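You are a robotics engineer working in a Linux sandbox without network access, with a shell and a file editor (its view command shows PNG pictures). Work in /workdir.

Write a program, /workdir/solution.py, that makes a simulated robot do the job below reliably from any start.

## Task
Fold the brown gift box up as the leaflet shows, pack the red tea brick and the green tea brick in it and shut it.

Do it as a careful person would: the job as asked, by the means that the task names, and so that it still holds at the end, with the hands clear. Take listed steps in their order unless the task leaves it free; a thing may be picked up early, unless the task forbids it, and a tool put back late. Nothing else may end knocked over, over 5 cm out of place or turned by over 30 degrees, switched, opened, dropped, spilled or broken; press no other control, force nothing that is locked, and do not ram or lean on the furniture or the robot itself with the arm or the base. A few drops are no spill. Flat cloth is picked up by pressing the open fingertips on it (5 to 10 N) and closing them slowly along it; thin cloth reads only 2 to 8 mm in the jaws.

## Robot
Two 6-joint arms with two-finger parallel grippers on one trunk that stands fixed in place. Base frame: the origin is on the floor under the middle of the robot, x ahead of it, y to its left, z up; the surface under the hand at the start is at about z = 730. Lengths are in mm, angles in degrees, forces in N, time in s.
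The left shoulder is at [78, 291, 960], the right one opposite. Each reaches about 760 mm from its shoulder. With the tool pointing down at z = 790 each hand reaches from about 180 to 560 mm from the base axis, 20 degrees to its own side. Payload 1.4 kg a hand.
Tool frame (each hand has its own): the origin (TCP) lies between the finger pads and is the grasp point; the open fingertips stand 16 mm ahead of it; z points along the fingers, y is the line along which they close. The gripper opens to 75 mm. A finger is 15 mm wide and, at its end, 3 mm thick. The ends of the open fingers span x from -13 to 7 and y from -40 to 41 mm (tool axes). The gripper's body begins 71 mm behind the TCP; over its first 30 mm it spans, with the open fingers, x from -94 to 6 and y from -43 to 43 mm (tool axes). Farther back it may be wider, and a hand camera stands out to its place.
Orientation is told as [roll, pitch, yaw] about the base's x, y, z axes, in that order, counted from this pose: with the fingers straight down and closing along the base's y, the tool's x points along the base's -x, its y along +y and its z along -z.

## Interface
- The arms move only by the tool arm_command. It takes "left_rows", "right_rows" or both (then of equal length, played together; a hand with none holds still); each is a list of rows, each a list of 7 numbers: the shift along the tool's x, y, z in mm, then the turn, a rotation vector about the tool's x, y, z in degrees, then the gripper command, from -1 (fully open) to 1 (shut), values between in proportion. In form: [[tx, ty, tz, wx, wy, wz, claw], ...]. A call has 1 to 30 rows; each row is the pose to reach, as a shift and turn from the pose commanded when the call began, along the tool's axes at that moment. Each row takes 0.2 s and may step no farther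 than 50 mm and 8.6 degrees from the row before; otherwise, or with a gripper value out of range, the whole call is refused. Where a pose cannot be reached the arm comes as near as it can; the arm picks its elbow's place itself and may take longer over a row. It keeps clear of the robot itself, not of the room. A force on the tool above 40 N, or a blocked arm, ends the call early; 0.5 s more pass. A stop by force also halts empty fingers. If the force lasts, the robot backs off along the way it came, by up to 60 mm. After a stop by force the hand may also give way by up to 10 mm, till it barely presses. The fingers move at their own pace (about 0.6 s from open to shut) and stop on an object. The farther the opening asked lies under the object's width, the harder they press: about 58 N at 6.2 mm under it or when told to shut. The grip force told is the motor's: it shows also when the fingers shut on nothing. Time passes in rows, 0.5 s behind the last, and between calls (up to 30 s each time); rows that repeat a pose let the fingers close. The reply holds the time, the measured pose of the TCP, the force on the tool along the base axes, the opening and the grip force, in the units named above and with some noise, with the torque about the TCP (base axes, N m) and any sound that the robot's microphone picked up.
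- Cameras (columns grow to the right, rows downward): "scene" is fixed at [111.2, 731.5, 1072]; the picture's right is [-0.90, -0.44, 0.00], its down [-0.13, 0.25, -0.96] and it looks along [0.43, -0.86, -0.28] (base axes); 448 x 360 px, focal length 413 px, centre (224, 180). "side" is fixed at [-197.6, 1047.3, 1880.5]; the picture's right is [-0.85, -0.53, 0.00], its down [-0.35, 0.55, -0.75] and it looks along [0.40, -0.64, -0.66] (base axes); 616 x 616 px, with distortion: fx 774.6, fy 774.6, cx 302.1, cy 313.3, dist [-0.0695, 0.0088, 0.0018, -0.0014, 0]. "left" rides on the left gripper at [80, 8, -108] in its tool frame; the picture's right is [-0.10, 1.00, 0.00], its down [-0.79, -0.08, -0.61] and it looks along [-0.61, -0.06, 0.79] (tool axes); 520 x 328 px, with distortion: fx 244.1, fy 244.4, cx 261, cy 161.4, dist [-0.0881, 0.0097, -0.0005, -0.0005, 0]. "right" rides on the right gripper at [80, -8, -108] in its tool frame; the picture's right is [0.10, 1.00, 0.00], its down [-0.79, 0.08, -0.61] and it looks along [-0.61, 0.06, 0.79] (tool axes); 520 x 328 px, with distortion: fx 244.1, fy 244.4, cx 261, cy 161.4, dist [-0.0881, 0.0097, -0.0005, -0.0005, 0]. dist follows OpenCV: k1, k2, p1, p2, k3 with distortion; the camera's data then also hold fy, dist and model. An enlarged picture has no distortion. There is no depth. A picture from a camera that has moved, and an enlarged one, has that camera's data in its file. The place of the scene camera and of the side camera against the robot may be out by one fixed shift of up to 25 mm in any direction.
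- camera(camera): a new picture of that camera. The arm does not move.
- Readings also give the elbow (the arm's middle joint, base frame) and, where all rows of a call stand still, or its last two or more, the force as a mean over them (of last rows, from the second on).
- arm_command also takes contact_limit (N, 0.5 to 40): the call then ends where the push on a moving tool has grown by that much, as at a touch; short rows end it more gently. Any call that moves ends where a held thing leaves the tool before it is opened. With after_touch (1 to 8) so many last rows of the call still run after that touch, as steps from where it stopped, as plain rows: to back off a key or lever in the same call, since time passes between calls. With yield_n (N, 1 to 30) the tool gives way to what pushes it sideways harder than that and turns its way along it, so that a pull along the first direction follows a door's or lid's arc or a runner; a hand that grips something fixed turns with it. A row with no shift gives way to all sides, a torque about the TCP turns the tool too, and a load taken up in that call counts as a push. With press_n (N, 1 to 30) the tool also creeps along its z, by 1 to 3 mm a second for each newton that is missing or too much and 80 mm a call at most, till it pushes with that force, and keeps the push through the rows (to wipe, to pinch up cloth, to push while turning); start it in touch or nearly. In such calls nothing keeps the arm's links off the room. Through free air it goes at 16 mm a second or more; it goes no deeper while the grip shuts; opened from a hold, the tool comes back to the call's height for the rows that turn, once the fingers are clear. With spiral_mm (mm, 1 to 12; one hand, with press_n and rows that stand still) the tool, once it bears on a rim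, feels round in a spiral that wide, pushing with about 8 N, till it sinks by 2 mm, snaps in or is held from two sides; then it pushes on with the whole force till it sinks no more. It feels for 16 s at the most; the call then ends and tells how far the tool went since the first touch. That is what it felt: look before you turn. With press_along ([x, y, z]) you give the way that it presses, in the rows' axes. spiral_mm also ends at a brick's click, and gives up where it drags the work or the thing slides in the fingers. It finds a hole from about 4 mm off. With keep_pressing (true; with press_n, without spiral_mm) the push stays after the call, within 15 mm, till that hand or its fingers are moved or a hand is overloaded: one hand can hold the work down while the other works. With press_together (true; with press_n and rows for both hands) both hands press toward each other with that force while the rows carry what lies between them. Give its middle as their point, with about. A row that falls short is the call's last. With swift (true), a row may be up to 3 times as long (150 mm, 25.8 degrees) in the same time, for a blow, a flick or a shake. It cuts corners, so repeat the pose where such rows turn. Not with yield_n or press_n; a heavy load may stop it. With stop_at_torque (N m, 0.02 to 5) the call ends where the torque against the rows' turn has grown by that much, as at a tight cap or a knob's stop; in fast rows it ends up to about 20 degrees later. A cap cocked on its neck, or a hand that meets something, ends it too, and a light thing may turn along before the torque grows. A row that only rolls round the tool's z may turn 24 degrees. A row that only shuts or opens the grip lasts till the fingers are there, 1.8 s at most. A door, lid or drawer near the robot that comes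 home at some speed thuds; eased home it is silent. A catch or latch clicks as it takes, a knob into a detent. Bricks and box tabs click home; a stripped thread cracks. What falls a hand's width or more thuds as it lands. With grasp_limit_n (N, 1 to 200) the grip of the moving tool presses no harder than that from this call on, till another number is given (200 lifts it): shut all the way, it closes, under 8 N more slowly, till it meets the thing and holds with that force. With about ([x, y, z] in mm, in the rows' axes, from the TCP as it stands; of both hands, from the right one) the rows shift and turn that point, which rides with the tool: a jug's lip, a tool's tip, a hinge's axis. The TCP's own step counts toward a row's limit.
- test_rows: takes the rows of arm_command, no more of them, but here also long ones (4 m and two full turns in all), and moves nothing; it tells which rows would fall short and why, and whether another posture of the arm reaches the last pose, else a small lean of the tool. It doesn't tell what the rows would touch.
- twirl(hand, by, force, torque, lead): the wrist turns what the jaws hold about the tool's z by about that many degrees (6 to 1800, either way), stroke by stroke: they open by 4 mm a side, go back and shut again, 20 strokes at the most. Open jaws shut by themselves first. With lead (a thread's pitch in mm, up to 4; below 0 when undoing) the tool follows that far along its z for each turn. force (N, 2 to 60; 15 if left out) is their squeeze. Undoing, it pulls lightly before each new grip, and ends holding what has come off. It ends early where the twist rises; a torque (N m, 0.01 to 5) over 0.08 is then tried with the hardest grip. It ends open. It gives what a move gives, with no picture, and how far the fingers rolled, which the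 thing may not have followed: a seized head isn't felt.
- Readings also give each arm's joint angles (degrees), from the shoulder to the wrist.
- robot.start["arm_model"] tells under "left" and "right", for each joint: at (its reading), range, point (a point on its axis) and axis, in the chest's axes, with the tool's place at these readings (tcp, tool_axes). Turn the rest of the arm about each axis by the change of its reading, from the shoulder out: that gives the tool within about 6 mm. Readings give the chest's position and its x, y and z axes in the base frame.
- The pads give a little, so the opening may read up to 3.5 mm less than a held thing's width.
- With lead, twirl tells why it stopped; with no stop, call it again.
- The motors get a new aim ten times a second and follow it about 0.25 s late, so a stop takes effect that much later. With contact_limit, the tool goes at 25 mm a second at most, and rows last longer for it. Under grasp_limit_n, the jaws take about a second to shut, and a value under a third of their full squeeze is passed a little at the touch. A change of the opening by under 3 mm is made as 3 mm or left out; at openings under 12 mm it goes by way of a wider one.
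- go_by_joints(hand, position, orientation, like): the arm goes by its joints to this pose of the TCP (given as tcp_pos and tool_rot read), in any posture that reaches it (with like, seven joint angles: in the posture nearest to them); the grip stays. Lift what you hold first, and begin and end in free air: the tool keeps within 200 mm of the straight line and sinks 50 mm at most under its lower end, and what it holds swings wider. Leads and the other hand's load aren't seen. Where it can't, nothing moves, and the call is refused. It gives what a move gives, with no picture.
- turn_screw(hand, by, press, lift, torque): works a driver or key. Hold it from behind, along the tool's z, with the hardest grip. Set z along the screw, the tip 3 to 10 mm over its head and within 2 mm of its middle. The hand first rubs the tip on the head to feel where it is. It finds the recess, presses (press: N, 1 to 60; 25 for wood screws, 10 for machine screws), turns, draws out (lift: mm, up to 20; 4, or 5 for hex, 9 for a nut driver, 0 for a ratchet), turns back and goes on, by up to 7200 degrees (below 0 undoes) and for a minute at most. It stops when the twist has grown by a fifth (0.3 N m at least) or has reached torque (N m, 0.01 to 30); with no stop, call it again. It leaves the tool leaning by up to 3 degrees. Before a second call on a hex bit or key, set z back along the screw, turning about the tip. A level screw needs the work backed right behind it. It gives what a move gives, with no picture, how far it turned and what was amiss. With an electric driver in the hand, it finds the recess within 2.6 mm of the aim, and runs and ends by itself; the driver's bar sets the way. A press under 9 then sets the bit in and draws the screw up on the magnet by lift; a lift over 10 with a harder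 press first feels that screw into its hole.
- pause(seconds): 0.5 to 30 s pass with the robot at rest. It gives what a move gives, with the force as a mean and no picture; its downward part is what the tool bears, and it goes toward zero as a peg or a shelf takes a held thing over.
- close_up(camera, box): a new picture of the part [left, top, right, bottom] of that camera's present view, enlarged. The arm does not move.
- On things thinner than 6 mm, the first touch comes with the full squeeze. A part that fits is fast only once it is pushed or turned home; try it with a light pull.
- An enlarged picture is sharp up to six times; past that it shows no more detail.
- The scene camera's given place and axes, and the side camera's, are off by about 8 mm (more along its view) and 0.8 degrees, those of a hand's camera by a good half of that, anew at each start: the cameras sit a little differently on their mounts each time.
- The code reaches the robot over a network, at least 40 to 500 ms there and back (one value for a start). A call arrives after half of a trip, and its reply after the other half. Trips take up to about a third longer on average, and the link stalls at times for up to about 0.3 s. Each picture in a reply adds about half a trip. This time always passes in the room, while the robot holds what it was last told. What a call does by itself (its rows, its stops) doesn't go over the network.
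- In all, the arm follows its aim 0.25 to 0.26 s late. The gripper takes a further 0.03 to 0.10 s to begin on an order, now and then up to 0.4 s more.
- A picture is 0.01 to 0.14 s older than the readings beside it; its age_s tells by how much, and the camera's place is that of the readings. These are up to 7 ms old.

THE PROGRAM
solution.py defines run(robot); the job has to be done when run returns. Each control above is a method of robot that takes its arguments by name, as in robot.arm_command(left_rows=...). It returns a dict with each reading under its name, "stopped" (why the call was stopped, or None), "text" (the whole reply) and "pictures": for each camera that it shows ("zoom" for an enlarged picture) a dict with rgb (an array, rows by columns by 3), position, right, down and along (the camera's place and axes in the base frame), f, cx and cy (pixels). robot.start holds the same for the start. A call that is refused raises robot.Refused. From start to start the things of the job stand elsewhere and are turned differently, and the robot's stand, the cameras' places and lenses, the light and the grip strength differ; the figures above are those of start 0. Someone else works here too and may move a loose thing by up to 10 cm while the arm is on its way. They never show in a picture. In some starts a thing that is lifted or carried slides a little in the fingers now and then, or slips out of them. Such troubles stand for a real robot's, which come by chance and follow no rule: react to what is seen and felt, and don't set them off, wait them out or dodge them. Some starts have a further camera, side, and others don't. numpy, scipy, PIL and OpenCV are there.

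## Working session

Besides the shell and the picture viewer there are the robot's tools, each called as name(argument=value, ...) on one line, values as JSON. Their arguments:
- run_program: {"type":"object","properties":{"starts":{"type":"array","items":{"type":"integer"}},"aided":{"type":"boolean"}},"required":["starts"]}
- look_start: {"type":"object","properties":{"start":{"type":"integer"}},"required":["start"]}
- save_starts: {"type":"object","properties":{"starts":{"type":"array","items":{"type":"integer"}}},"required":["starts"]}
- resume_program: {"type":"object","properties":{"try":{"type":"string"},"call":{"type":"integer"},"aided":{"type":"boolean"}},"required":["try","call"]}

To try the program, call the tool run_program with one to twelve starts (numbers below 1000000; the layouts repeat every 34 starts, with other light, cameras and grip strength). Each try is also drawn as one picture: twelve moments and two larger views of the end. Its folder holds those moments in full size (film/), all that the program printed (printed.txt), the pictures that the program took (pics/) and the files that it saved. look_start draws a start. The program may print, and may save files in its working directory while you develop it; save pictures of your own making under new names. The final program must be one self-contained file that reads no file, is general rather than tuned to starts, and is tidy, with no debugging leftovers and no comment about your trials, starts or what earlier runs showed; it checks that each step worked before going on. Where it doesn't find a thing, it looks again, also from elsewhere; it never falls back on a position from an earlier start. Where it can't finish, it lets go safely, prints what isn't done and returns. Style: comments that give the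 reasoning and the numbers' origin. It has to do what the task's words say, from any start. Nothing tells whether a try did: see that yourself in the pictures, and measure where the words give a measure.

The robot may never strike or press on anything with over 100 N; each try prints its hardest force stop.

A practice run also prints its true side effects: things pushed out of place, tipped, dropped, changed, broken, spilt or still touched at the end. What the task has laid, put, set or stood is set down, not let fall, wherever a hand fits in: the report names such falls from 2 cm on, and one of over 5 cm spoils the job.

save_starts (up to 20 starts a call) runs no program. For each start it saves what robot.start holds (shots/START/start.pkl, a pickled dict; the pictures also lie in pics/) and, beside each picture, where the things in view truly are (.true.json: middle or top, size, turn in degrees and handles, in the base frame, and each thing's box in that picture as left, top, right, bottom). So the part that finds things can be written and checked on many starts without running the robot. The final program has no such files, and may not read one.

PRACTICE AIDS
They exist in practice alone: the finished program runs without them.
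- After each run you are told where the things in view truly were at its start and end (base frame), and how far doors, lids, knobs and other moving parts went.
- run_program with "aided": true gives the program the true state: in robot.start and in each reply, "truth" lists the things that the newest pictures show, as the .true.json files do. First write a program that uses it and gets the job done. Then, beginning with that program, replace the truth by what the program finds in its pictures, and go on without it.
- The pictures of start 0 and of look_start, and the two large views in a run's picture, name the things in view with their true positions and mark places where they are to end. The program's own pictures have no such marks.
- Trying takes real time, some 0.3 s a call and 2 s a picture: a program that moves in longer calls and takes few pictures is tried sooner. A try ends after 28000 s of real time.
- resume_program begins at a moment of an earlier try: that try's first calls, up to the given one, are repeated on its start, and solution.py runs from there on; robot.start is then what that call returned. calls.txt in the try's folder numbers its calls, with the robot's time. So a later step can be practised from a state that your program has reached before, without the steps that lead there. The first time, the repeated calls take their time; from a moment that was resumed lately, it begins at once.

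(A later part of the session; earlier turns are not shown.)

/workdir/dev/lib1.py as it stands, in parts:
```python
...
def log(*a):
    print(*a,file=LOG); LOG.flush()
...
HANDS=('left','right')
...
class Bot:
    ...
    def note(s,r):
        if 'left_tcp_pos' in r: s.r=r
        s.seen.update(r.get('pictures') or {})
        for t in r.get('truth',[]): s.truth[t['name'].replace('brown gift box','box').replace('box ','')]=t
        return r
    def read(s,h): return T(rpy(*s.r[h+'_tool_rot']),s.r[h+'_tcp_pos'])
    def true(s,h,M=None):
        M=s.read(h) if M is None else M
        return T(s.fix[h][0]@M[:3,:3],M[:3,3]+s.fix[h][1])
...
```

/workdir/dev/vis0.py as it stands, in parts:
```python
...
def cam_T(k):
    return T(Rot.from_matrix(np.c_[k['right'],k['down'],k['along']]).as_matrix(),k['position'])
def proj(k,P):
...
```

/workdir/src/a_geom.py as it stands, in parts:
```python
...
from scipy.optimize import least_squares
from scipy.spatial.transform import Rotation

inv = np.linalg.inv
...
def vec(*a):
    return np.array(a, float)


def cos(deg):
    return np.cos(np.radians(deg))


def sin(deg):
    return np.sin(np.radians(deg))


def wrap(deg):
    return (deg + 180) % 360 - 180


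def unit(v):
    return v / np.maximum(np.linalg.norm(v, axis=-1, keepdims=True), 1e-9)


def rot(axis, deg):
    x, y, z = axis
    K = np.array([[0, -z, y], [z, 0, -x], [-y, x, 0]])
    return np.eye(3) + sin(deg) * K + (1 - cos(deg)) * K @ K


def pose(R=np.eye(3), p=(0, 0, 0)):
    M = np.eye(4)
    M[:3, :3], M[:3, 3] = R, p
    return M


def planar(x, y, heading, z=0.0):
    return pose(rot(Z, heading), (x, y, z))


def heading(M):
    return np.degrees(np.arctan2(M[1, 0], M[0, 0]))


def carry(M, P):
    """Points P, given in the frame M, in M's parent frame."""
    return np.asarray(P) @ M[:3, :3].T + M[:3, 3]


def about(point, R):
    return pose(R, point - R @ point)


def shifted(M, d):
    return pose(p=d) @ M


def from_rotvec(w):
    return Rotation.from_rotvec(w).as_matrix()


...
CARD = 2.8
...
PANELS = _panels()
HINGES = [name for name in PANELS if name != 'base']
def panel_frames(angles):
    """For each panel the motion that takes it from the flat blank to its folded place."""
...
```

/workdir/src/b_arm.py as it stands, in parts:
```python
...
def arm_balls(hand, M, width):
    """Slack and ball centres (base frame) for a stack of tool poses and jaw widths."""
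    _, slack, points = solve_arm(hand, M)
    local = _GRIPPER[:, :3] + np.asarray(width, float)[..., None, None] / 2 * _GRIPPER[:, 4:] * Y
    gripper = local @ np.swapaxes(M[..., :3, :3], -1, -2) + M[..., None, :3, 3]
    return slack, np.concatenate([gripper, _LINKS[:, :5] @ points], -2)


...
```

View /tmp/m.png

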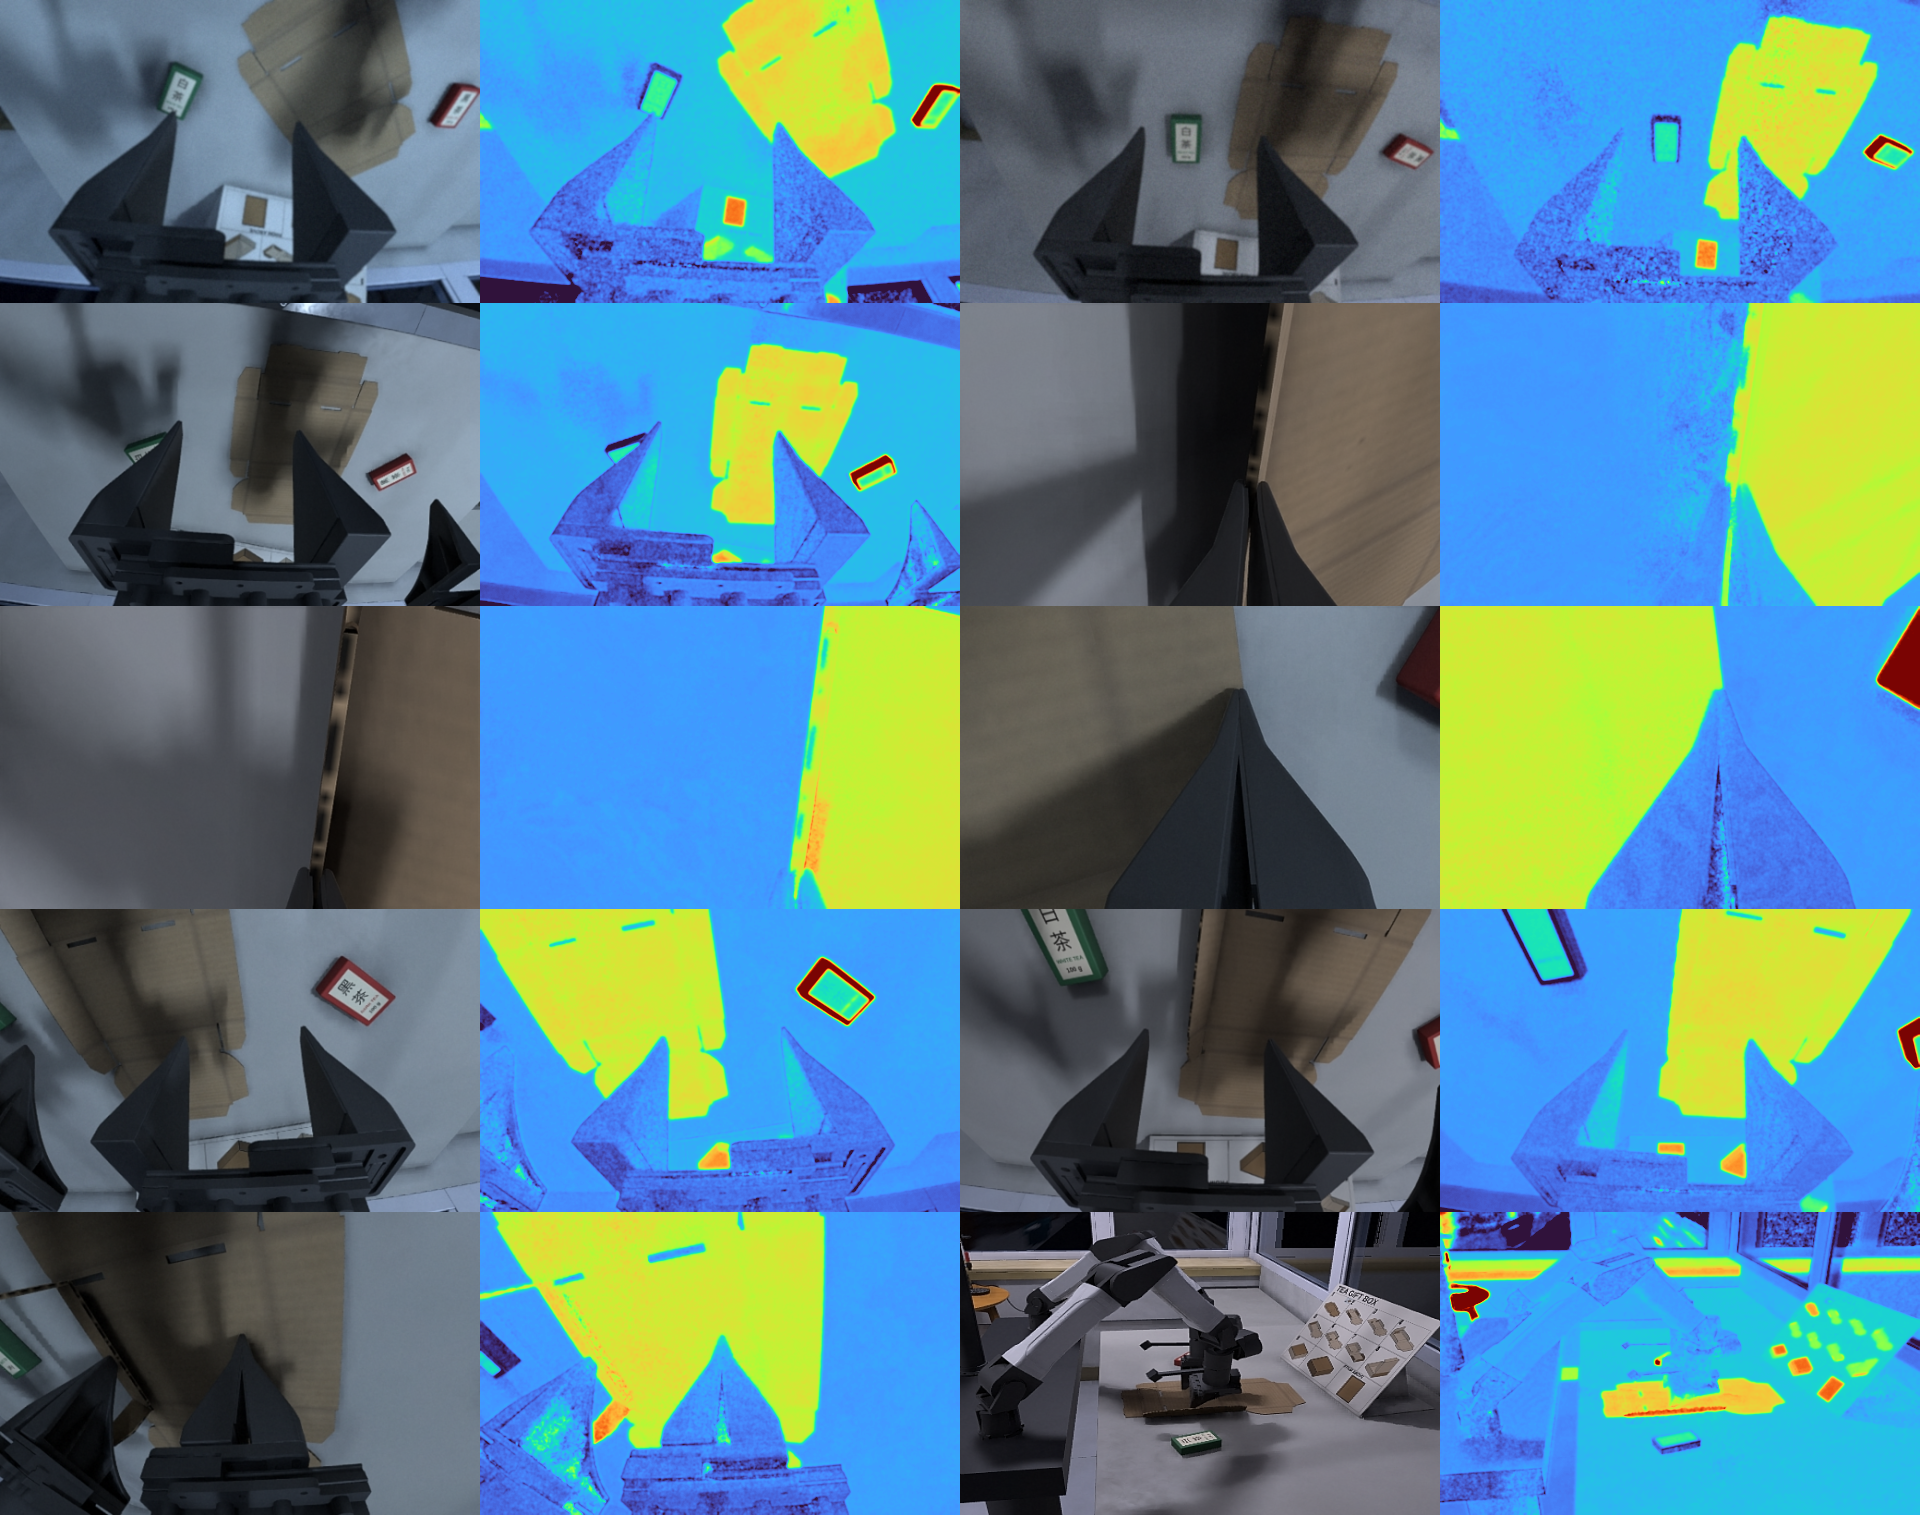

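```bash
cd /workdir; python3 - <<'E'
import re
s=open('src/a_geom.py').read()
s=s.replace("from scipy.spatial.transform import Rotation","from scipy.spatial import cKDTree\nfrom scipy.spatial.transform import Rotation")
open('src/a_geom.py','w').write(s)
E
cat > src/c_see.py <<'E'


# ---------------------------------------------------------------- pictures
TABLE = 730.0
BRICK = vec(85, 48, 22)
# Corners of one finger (y counted outward from its pad) and of the gripper's body, tool frame.
FINGER = np.array([(6.5, 0, 16), (6.5, 3, 16), (-6, 0, 16), (-6, 3, 16), (6.5, 7, -11), (6.5, 25, -55),
                   (6.5, 0, -60), (-45, 0, -33), (-90, 0, -60), (-40, 25, -55)], float)
BODY = np.array([(x, y, z) for x in (6, -98) for y in (-43, 43) for z in (-54, -75)], float)


def blur(image, sigma):
    return cv2.GaussianBlur(image.astype('f4'), (0, 0), sigma)


def sample(image, uv):
    return map_coordinates(image, np.moveaxis(uv[..., ::-1], -1, 0), order=1, mode='nearest')


def grown(mask, px):
    return cv2.dilate(mask.astype('u1'), cv2.getStructuringElement(cv2.MORPH_ELLIPSE, (2 * px + 1,) * 2)) > 0


class Picture:
    """An undistorted picture; `place` is the camera's pose, `pivot` the point its error turns about."""

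    def __init__(self, data, viewer):
        self.viewer, rgb = viewer, data['rgb']
        self.f, self.centre = data['f'], vec(data['cx'], data['cy']) - 0.5
        if data.get('dist') is not None:
            K = np.array([[self.f, 0, self.centre[0]], [0, data.get('fy', self.f), self.centre[1]], [0, 0, 1]])
            self.f *= 0.93  # a little wider, to keep what the barrel distortion draws in
            flat = np.array([[self.f, 0, self.centre[0]], [0, self.f, self.centre[1]], [0, 0, 1]])
            maps = cv2.initUndistortRectifyMap(K, vec(*data['dist']), None, flat, rgb.shape[1::-1], cv2.CV_32FC1)
            self.hidden = cv2.remap(np.ones(rgb.shape[:2], 'u1'), *maps, cv2.INTER_NEAREST) == 0
            rgb = cv2.remap(rgb, *maps, cv2.INTER_CUBIC, borderMode=cv2.BORDER_REPLICATE)
        else:
            self.hidden = np.zeros(rgb.shape[:2], bool)
        self.rgb = rgb
        axes = Rotation.from_matrix(np.c_[data['right'], data['down'], data['along']]).as_matrix()
        self.place = pose(axes, data['position'])
        self.pivot = self.place[:3, 3]
        # Ratios of the colour channels do not change in a shadow.
        logs = np.log(blur(rgb, 0.8) + 6)
        self.light = logs.mean(2)
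        self.warm, self.ruddy = logs[..., 0] - logs[..., 2], logs[..., 0] - logs[..., 1]

    def project(self, camera, P):
        local = carry(inv(camera), P)
        return self.centre + self.f * local[..., :2] / np.maximum(local[..., 2:], 1e-3), local[..., 2]

    def rays(self, camera, uv):
        return np.concatenate([(uv - self.centre) / self.f, np.ones(uv.shape[:-1] + (1,))], -1) @ camera[:3, :3].T

    def on_level(self, camera, uv, z):
        rays = self.rays(camera, uv)
        return camera[:3, 3] + rays * (z - camera[2, 3]) / np.minimum(rays[..., 2:], -1e-3)

    def grid(self, step):
        rows, columns = self.hidden.shape
        return np.stack(np.meshgrid(np.arange(2, columns - 2, step), np.arange(2, rows - 2, step)), -1).reshape(-1, 2)

    def shows(self, uv, depth):
        rows, columns = self.hidden.shape
        inside = (uv > 2).all(-1) & (uv < (columns - 3, rows - 3)).all(-1) & (depth > 20)
        cell = np.clip(uv, 0, (columns - 1, rows - 1)).round().astype(int)
        return inside & ~self.hidden[cell[..., 1], cell[..., 0]]

    def hide_fingers(self, tool, width):
        mask = np.zeros(self.hidden.shape, 'u1')
        for part in [(FINGER + Y * width / 2) * vec(1, s, 1) for s in (1, -1)] + [BODY]:
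            uv = self.project(self.place, carry(tool, part))[0]
            cv2.fillConvexPoly(mask, cv2.convexHull(np.clip(uv, -3e4, 3e4).astype('i4')), 1)
        self.hidden |= grown(mask, int(self.f / 50))

    def hide_balls(self, camera, centres):
        mask = np.zeros(self.hidden.shape, 'u1')
        ring = np.array([(cos(a), sin(a)) for a in range(0, 360, 30)])
        for centre, radius in zip(centres, RADII):
            sight = unit(centre - camera[:3, 3])
            first = unit(np.cross(sight, camera[:3, 1]))
            uv, depth = self.project(camera, centre + (radius + 4) * ring @ [first, np.cross(sight, first)])
            if depth.min() > 10:
                cv2.fillConvexPoly(mask, cv2.convexHull(np.clip(uv, -3e4, 3e4).astype('i4')), 1)
        self.hidden |= mask > 0

    def table_tint(self):
        """The grey table's colour ratios, which tell this camera's colour cast."""
        uv = self.grid(3)
        spot = self.on_level(self.place, uv, TABLE)
        uv = uv[(abs(spot[:, 0] - 470) < 170) & (abs(spot[:, 1]) < 500) & self.shows(uv, np.full(len(uv), 99))]
        warm, ruddy = self.warm[uv[:, 1], uv[:, 0]], self.ruddy[uv[:, 1], uv[:, 0]]
        grey = abs(warm - np.percentile(warm, 20)) < 0.15
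        return np.median(warm[grey]), np.median(ruddy[grey])

    def sort_colours(self, tint):
        """Against the table, card is 0.5 warmer, the red brick 1 ruddier and the green one 0.6 less so."""
        warm, ruddy = self.warm - tint[0], self.ruddy - tint[1]
        self.bricks = {}
        for name, mask in (('red', ruddy > 0.5), ('green', (ruddy < -0.25) & (ruddy < warm - 0.1))):
            mask = cv2.morphologyEx((mask & (self.light > 2.7)).astype('u1'), cv2.MORPH_OPEN, np.ones((2, 2)))
            count, labels = cv2.connectedComponents(grown(mask, 3).astype('u1'))
            blobs = [np.argwhere((labels == i) & (mask > 0))[:, ::-1].astype('i4') for i in range(1, count)]
            self.bricks[name] = [cv2.convexHull(b)[:, 0] for b in sorted(blobs, key=len)[::-1][:4] if len(b) > 20]
        self.unseen = self.hidden.astype('u1')
        for hull in self.bricks['red'] + self.bricks['green']:
            cv2.fillConvexPoly(self.unseen, hull, 1)
        self.unseen = grown(self.unseen, 3)
        self.card = blur(np.clip((warm - 0.25) / 0.25, -1, 1), 0.7)  # 1 on card, -1 off it

    def outline(self):
        """Points on the card's outline, to a part of a pixel, and their outward normals."""
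        on = self.card > 0
        uv = np.argwhere(on & grown(~on, 1) & ~self.unseen)[:, ::-1].astype(float)
        smooth = blur(self.card, 1.2)
        normal = -unit(np.stack([sample(g, uv) for g in np.gradient(smooth)[::-1]], -1))
        inner, outer = sample(self.card, uv), sample(self.card, uv + 1.5 * normal)
        uv = uv + normal * np.clip(1.5 * inner / np.maximum(inner - outer, 1e-3), 0, 1.5)[:, None]
        clear = sample(smooth, uv - 3 * normal) - sample(smooth, uv + 3 * normal) > 1
        return uv[clear], normal[clear]


def fit_fingertips(picture, tool, width):
    """Where the tool truly is in its camera's frame, from the open fingertips' edges; and a score."""
    corners = np.array([(6.5, 7, -11), (6.5, 2.7, 14.6), (6.2, 1.9, 15.8), (6.2, 0, 15.6), (-6, 0, 15.6),
                        (-20, 0, 0.6)]) + Y * width / 2
    edges = [(a + (b - a) * (i + 0.5) / n, unit(b - a))
             for a, b, n in zip(corners, corners[1:], (14, 2, 6, 6, 8)) for i in range(n)]
    slopes = np.gradient(blur(picture.light + picture.warm, 0.6))[::-1]
    told, eye = inv(picture.place) @ tool, np.eye(4)
    fingers, seen, scores = [], [], []
    for mirror in (vec(1, 1, 1), vec(1, -1, 1)):
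        P, along = np.moveaxis(np.array(edges) * mirror, 1, 0)
        uv, ahead, inside = (picture.project(eye, carry(told, p))[0]
                             for p in (P, P + along, vec(0, width / 2 + 0.3, 3) * mirror))
        normal = unit((ahead - uv)[:, ::-1] * (1, -1))
        normal *= np.sign(((uv - inside) * normal).sum(1))[:, None]
        best = np.zeros(2)
        for reach, step in ((picture.f * 0.09, 1.5), (2, 0.1)):
            shifts = np.stack(np.meshgrid(*[np.arange(-reach, reach, step)] * 2), -1).reshape(-1, 2) + best
            rise = sum(sample(slope, uv + shifts[:, None]) * normal[:, i] for i, slope in enumerate(slopes))
            score = (np.sign(rise) * np.sqrt(abs(rise))).mean(1)
            best = shifts[score.argmax()]
        fingers.append(P)
        seen.append(uv.mean(0) + best)
        scores.append(score.max())
    middle = carry(told, np.mean(fingers, (0, 1)))

    def moved(x):
        return shifted(about(middle, rot(Z, x[3])) @ told, x[:3])

    fit = least_squares(lambda x: (picture.project(eye, carry(moved(x), fingers))[0].mean(1) - seen).ravel(),
                        np.zeros(4))
    return moved(fit.x), min(scores)


def fit_brick(picture, camera, hull, floor):
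    """Pose of a brick that lies flat at height `floor` and whose outline is `hull`; and the misfit in mm."""
    ways = np.array([(cos(a), sin(a)) for a in range(0, 360, 10)])
    reach = hull @ ways.T
    # Where something hides the brick, the hull only tells how far it reaches at the least.
    whole = picture.shows(hull[reach.argmax(0)] + 4 * ways, np.full(len(ways), 99))
    corners = np.array(list(itertools.product((-0.48, 0.48), (-0.47, 0.47), (0.05, 0.95)))) * BRICK  # rounded
    guess = picture.on_level(camera, (hull.min(0) + hull.max(0)) / 2, floor + BRICK[2] / 2)
    scale = picture.project(camera, guess)[1] / picture.f

    def misfit(x):
        uv = picture.project(camera, carry(planar(*x, floor), corners))[0]
        over = ((uv @ ways.T).max(0) - reach.max(0)) * scale
        return np.where(whole, over, np.minimum(over, 0.05 * over))

    fit = min((least_squares(misfit, (*guess[:2], turn), loss='soft_l1', max_nfev=25) for turn in (0, 60, 120)),
              key=lambda f: f.cost)
    return planar(*fit.x, floor), np.sqrt(np.mean(fit.fun ** 2)) + 6 * max(0, 0.75 - whole.mean())


# ---------------------------------------------------------------- following the box
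def _blank_samples():
    """A map of the blank's panels in half-millimetre cells, and points along each panel's rim."""
    cells = np.full((520, 880), -1, 'i1')
    rims = []
    for index, (_, _, _, outline) in enumerate(PANELS.values()):
        corners = np.array(outline, float)
        cv2.fillPoly(cells, [((corners + (170, 130)) * 2).round().astype('i4')], index)
        after = np.roll(corners, -1, 0)
        sense = np.sign((corners[:, 0] * after[:, 1] - corners[:, 1] * after[:, 0]).sum())
        for a, b in zip(corners, after):
            count, along = int(np.linalg.norm(b - a) / 4), unit(b - a)
            rims += [(*(a + (b - a) * (i + 0.5) / count), 0, *(sense * along[::-1] * (1, -1)), 0, index)
                     for i in range(count if count > 1 else 0)]
    rims = np.array(rims)
    return cells, rims[:, :3], rims[:, 3:6], rims[:, 6].astype(int)


CELLS, RIM, RIM_OUT, RIM_PANEL = _blank_samples()
NAMES = list(PANELS)


def carried_by(hinge, name):
    return name is not None and (name == hinge or carried_by(hinge, PANELS[name][0]))


CARRIES = np.array([[carried_by(hinge, name) for hinge in HINGES] for name in NAMES])


def cast(frames, origin, rays):
    """For each ray, the multiple of its length at which it first meets one of the panels."""
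    nearest = np.full(len(rays), np.inf)
    for name, frame in frames.items():
        start, way = carry(inv(frame), origin), rays @ frame[:3, :3]
        for face in (0, CARD):
            t = (face - start[2]) / np.where(abs(way[:, 2]) < 1e-9, 1e-9, way[:, 2])
            cell = np.clip((start[:2] + t[:, None] * way[:, :2] + (170, 130)) * 2 + 0.5, 0, (879, 519)).astype(int)
            hit = (CELLS[cell[:, 1], cell[:, 0]] == NAMES.index(name)) & (t > 0)
            nearest = np.where(hit, np.minimum(nearest, t), nearest)
    return nearest


class Tracker:
    """A Kalman filter over the box's place, its creases' angles and the pose error of each viewer.

    A hand truly lies millimetres and degrees from its reading, so a picture tells only where the
    box is against that hand. The filter shares each surprise out between box and hand.
    """
    BOX = slice(0, 3)
    VIEWER = {'left': slice(3, 9), 'right': slice(9, 15), 'scene': slice(15, 21)}
    CREASE = {name: 21 + i for i, name in enumerate(HINGES)}

    def __init__(self):
        self.x = np.zeros(21 + len(HINGES))
        spread = [50, 50, 20] + ([8] * 3 + [3] * 3) * 2 + [15] * 3 + [1] * 3 + [0.3] * len(HINGES)
        self.P = np.diag(np.square(spread))

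    def box(self):
        return planar(*self.x[self.BOX], TABLE)

    def angles(self):
        return {name: self.x[i] for name, i in self.CREASE.items()}

    def angle(self, name):
        return self.x[self.CREASE[name]]

    def frames(self, **changed):
        return {name: self.box() @ M for name, M in panel_frames({**self.angles(), **changed}).items()}

    def error(self, viewer):
        e = self.x[self.VIEWER[viewer]]
        return from_rotvec(np.radians(e[3:])), e[:3]

    def camera(self, picture):
        R, d = self.error(picture.viewer)
        return shifted(about(picture.pivot, R) @ picture.place, d)

    def loosen(self, part, mm, deg):
        index = np.arange(len(self.x))[part]
        self.P[index, index] += np.square([mm, mm, deg] if part == self.BOX else [mm] * 3 + [deg] * 3)

    def expect(self, name, angle, spread):
        i = self.CREASE[name]
        self.P[i], self.P[:, i] = 0, 0
        self.x[i], self.P[i, i] = angle, spread ** 2

    def _edges(self, picture):
        """The model's rim points that should show against the background, with their Jacobian."""
        camera, frames = self.camera(picture), self.frames()
        eye, own = camera[:3, 3], np.array(list(frames.values()))[RIM_PANEL]
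        P = np.einsum('nij,nj->ni', own[:, :3, :3], RIM) + own[:, :3, 3]
        out, up = np.einsum('nij,nj->ni', own[:, :3, :3], RIM_OUT), own[:, :3, 2]
        from_above, from_outside = ((eye - P) * up).sum(1) > 0, ((eye - P) * out).sum(1) > 0
        P = P + CARD * up * (from_above != from_outside)[:, None]  # the cut's edge that makes the outline
        across = unit(np.cross(P - eye, np.cross(up, out)))
        across *= np.sign((across * (out + up * np.where(from_above != from_outside, 1, -1)[:, None])).sum(1))[:, None]
        uv, depth = picture.project(camera, P)
        keep = picture.shows(uv, depth)
        for px in (2, 6):
            keep[keep] = np.isinf(cast(frames, eye, (P + across * (depth * px / picture.f)[:, None] - eye)[keep]))
        P, uv, depth, across = P[keep], uv[keep], depth[keep], across[keep]
        normal = unit((across @ camera[:3, :3])[:, :2])
        pull = np.c_[normal, -((uv - picture.centre) * normal).sum(1) / picture.f] @ camera[:3, :3].T
        pull *= (picture.f / depth)[:, None]  # pixels along the normal for each mm that the point moves

        def turning(point):
            return np.radians(np.cross(P - point, pull))

        J = np.zeros((len(P), len(self.x)))
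        J[:, self.BOX] = np.c_[pull[:, :2], turning(self.box()[:3, 3])[:, 2]]
        J[:, self.VIEWER[picture.viewer]] = -np.c_[pull, turning(picture.pivot)]
        for i, name in enumerate(HINGES):
            parent, point, axis, _ = PANELS[name]
            swing = turning(carry(frames[parent], (*point, CARD / 2))) @ frames[parent][:3, :3] @ axis
            J[:, self.CREASE[name]] = swing * CARRIES[RIM_PANEL[keep], i]
        return uv, normal, J

    def fit(self, picture):
        """Draws the model's outline onto the picture's. Returns the share of it that was met."""
        seen, seen_normal = picture.outline()
        if len(seen) < 30:
            return 0.0
        tree = cKDTree(np.c_[seen, 25 * seen_normal])
        prior, known = self.x.copy(), inv(self.P)
        for share in 0.7 ** np.arange(11):
            uv, normal, J = self._edges(picture)
            if len(uv) < 10:
                self.x = prior
                return 0.0
            near = tree.query(np.c_[uv, 25 * normal])[1]
            miss = ((seen[near] - uv) * normal).sum(1)
            allowed = 1.2 + share * np.sqrt((J @ self.P * J).sum(1))
            weight = (1 + ((seen[near] - uv) ** 2).sum(1) / (1.5 * allowed) ** 2) ** -2
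            weight *= (seen_normal[near] * normal).sum(1) > 0.8
            # Neighbouring points err alike, so each counts as if it were 2 pixels uncertain.
            gained = J.T * weight / (2 + 0.3 * (allowed - 1.2)) ** 2
            total = known + gained @ J
            self.x = self.x + np.linalg.solve(total, gained @ miss - known @ (self.x - prior))
        self.P = inv(total)
        return float((weight > 0.25).mean())

    def scan(self, picture, name, choices):
        """How many pixels disagree with the model for each choice of one crease's angle."""
        camera, uv = self.camera(picture), picture.grid(3)
        uv = uv[~picture.unseen[uv[:, 1], uv[:, 0]]]
        rays, card = picture.rays(camera, uv), picture.card[uv[:, 1], uv[:, 0]]
        moving = [n for n in NAMES if carried_by(name, n)]
        free = np.isinf(cast({n: M for n, M in self.frames().items() if n not in moving}, camera[:3, 3], rays))
        costs = []
        for choice in choices:
            frames = self.frames(**{name: choice})
            costs.append(-card[free][np.isfinite(cast({n: frames[n] for n in moving}, camera[:3, 3], rays[free]))].sum())
        return np.array(costs) - min(costs)

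    def search(self, pictures, headings):
        """Box poses (x, y, heading), best first, at which the model covers most card seen from above."""
        cell, half = 6.0, 46
        xs, ys = np.arange(120, 820, cell), np.arange(-500, 500, cell)
        floor = np.stack(np.meshgrid(xs, ys, [TABLE + CARD], indexing='ij'), -1)[:, :, 0]
        patch = np.stack(np.meshgrid(*[np.arange(-half, half + 1) * cell] * 2, [CARD], indexing='ij'), -1).reshape(-1, 3)
        views = []
        for picture in pictures:
            camera = self.camera(picture)
            uv, depth = picture.project(camera, floor)
            views.append((camera[:3, 3], sample(picture.card * ~picture.unseen, uv) * picture.shows(uv, depth)))
        here, found = vec(*self.x[:2], TABLE), []
        for turn in headings:
            frames = {n: planar(*here[:2], turn, TABLE) @ M for n, M in panel_frames(self.angles()).items()}
            score = 0
            for eye, view in views:
                shadow = np.isfinite(cast(frames, eye, here + patch - eye)).reshape(2 * half + 1, -1)
                score = score + cv2.filter2D(view.astype('f4'), -1, shadow.astype('f4'), borderType=cv2.BORDER_CONSTANT)
            i, j = np.unravel_index(score.argmax(), score.shape)
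            found.append((-score[i, j], xs[i], ys[j], turn))
        return [vec(*f[1:]) for f in sorted(found)]
E
cat > dev/off.py <<'E'
import pickle,json,glob,sys,time
exec(''.join(open(f'/workdir/src/{n}.py').read() for n in ('a_geom','b_arm','c_see')))
np.set_printoptions(precision=1,suppress=True,linewidth=200)
def read(r,h): return pose(Rotation.from_euler('xyz',r[h+'_tool_rot'],degrees=True).as_matrix()@DOWN,r[h+'_tcp_pos'])
def overlay(t,p,scale=1.5):
    im=np.clip(p.rgb[...,::-1].astype('f4')*1.5,0,255).astype('u1'); im[p.unseen]=im[p.unseen]//2+np.array([60,0,0],'u1'); im=cv2.resize(im,None,fx=scale,fy=scale,interpolation=cv2.INTER_CUBIC)
    for u in p.outline()[0]: cv2.circle(im,tuple(((u+.5)*scale-.5).round().astype(int)),0,(0,255,255))
    for u in t._edges(p)[0]: cv2.circle(im,tuple(((u+.5)*scale-.5).round().astype(int)),1,(0,0,255),-1)
    return im
def sheet(ims,cols,f='/tmp/m.png'):
    H=max(i.shape[0] for i in ims); W=max(i.shape[1] for i in ims); ims=[cv2.copyMakeBorder(i,0,H-i.shape[0],0,W-i.shape[1],0) for i in ims]
    while len(ims)%cols: ims.append(ims[0]*0)
    cv2.imwrite(f,np.vstack([np.hstack(ims[i:i+cols]) for i in range(0,len(ims),cols)]))
def truth_of(n):
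    out={}
    for f in glob.glob(f'/workdir/shots/{n}/pics/*.true.json'):
        for t in json.load(open(f))['things']: out[t['name'].replace('brown gift box','box').replace('box ','')]=t
    return out
E
cat > /tmp/t1.py <<'E'
exec(open('/workdir/dev/off.py').read())
ims=[]
for n in map(int,sys.argv[1:]):
    r=pickle.load(open(f'shots/{n}/start.pkl','rb')); tr=truth_of(n); t=Tracker(); pics=[]; t0=time.time()
    for v in ('scene','left','right'):
        p=Picture(r['pictures'][v],v)
        if v in HANDS:
            M=read(r,v); p.pivot=M[:3,3]
            T,sc=fit_fingertips(p,M,75); p.place=M@inv(T); p.hide_fingers(M,75)
        for h in HANDS:
            if h!=v: p.hide_balls(p.place,arm_balls(h,read(r,h),75)[1])
        p.sort_colours(p.table_tint()); pics.append(p)
    t.x[:2]=400,0; t1=time.time()
    c=t.search(pics,range(0,360,8)); t.x[:3]=c[0]; t2=time.time()
    t.P[:3,:3]=np.diag([15,15,5])**2
    q=[t.fit(p) for p in pics]; t3=time.time()
    b=tr['box']; print(n,c[0],t.x[:3],'err',t.x[:2]-b['centre'][:2],'%.1f'%(wrap(2*(t.x[2]-b['yaw']-90))/2),np.round(q,2)*100,'L',t.x[3:9],'R',t.x[9:15],'%.1f %.1f %.1f'%(t1-t0,t2-t1,t3-t2))
    for name in ('red','green'):
        b=tr[name+' tea brick']; s=''
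        for p in pics:
            for hull in p.bricks[name]:
                M,e=fit_brick(p,t.camera(p),hull,TABLE)
                if e<6: s+=f" {p.viewer}:{M[:2,3]-b['centre'][:2]} {wrap(2*(heading(M)-b['yaw']-90))/2:.0f} e{e:.1f}"
        print('    ',name,s)
    ims+=[overlay(t,p,1.2) for p in pics]
sheet(ims[:12],3)
E
python3 /tmp/t1.py 0 9 19 4
```

```text
0 [366.  64.   0.] [384.2  55.5  -0.8] err [-2.8 -3.5] 0.2 [79. 89. 90.] L [-4.5  8.   5.8  0.6  1.7  3.2] R [ -2.9 -11.2   4.5   0.1   1.4   0.3] 0.2 2.5 0.3
     red  scene:[-7.6  6.3] -0 e3.7 left:[0.5 5.2] 5 e1.7 right:[1.  4.5] 1 e1.9
     green  scene:[ -0.6 -23.1] -6 e3.7 left:[  5.8 -12.1] 2 e5.4 right:[ 0.1 -4.7] 1 e1.5
9 [402. -50.  40.] [397.  -44.7  39. ] err [ 5.  -5.7] 0.0 [80. 86. 84.] L [ 0.6  2.9 -0.1  0.8  0.9 -1.6] R [ 2.9 -4.7 10.1  0.8 -1.8 -2.1] 0.1 2.6 0.2
     red  scene:[-0.3  5.6] 0 e1.0 left:[ 5.4 -2.1] 0 e1.2
     green  scene:[  3.2 -23.5] -14 e2.8 left:[ 11.2 -16.4] -2 e3.4 right:[10.5 -9.8] 1 e0.9
19 [438.   4. 224.] [453.9  27.5 223.2] err [ 3.9 -4.5] -0.8 [73. 87. 86.] L [-1.5  6.1 -0.6  1.6  0.3  2.5] R [-0.1 -3.3  6.9 -3.  -1.6  5.5] 0.1 2.8 0.3
     red  scene:[7.8 5.9] -75 e4.5 left:[5.9 2.4] 2 e3.3 right:[6.9 3.5] 4 e5.4
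     green  scene:[  0.3 -19.3] 1 e5.2 right:[ 3.1 -5.3] 1 e1.3
4 [456.  40.   0.] [450.   36.7   1.5] err [ 4.  -0.3] 0.5 [84. 90. 86.] L [ 0.9  3.8  4.2 -2.8 -0.2 -0.5] R [  2.4 -10.3   3.4   0.5   1.7   1.4] 0.1 2.6 0.3
     red  scene:[-2.8 12.3] 3 e3.7 left:[5.7 5.2] -0 e0.7 right:[ 6.6 14.7] 5 e4.0
     green  scene:[  4.6 -15.8] 4 e4.2 left:[10.  -4.9] -1 e4.5 right:[ 5.9 -1.8] 1 e1.6
```

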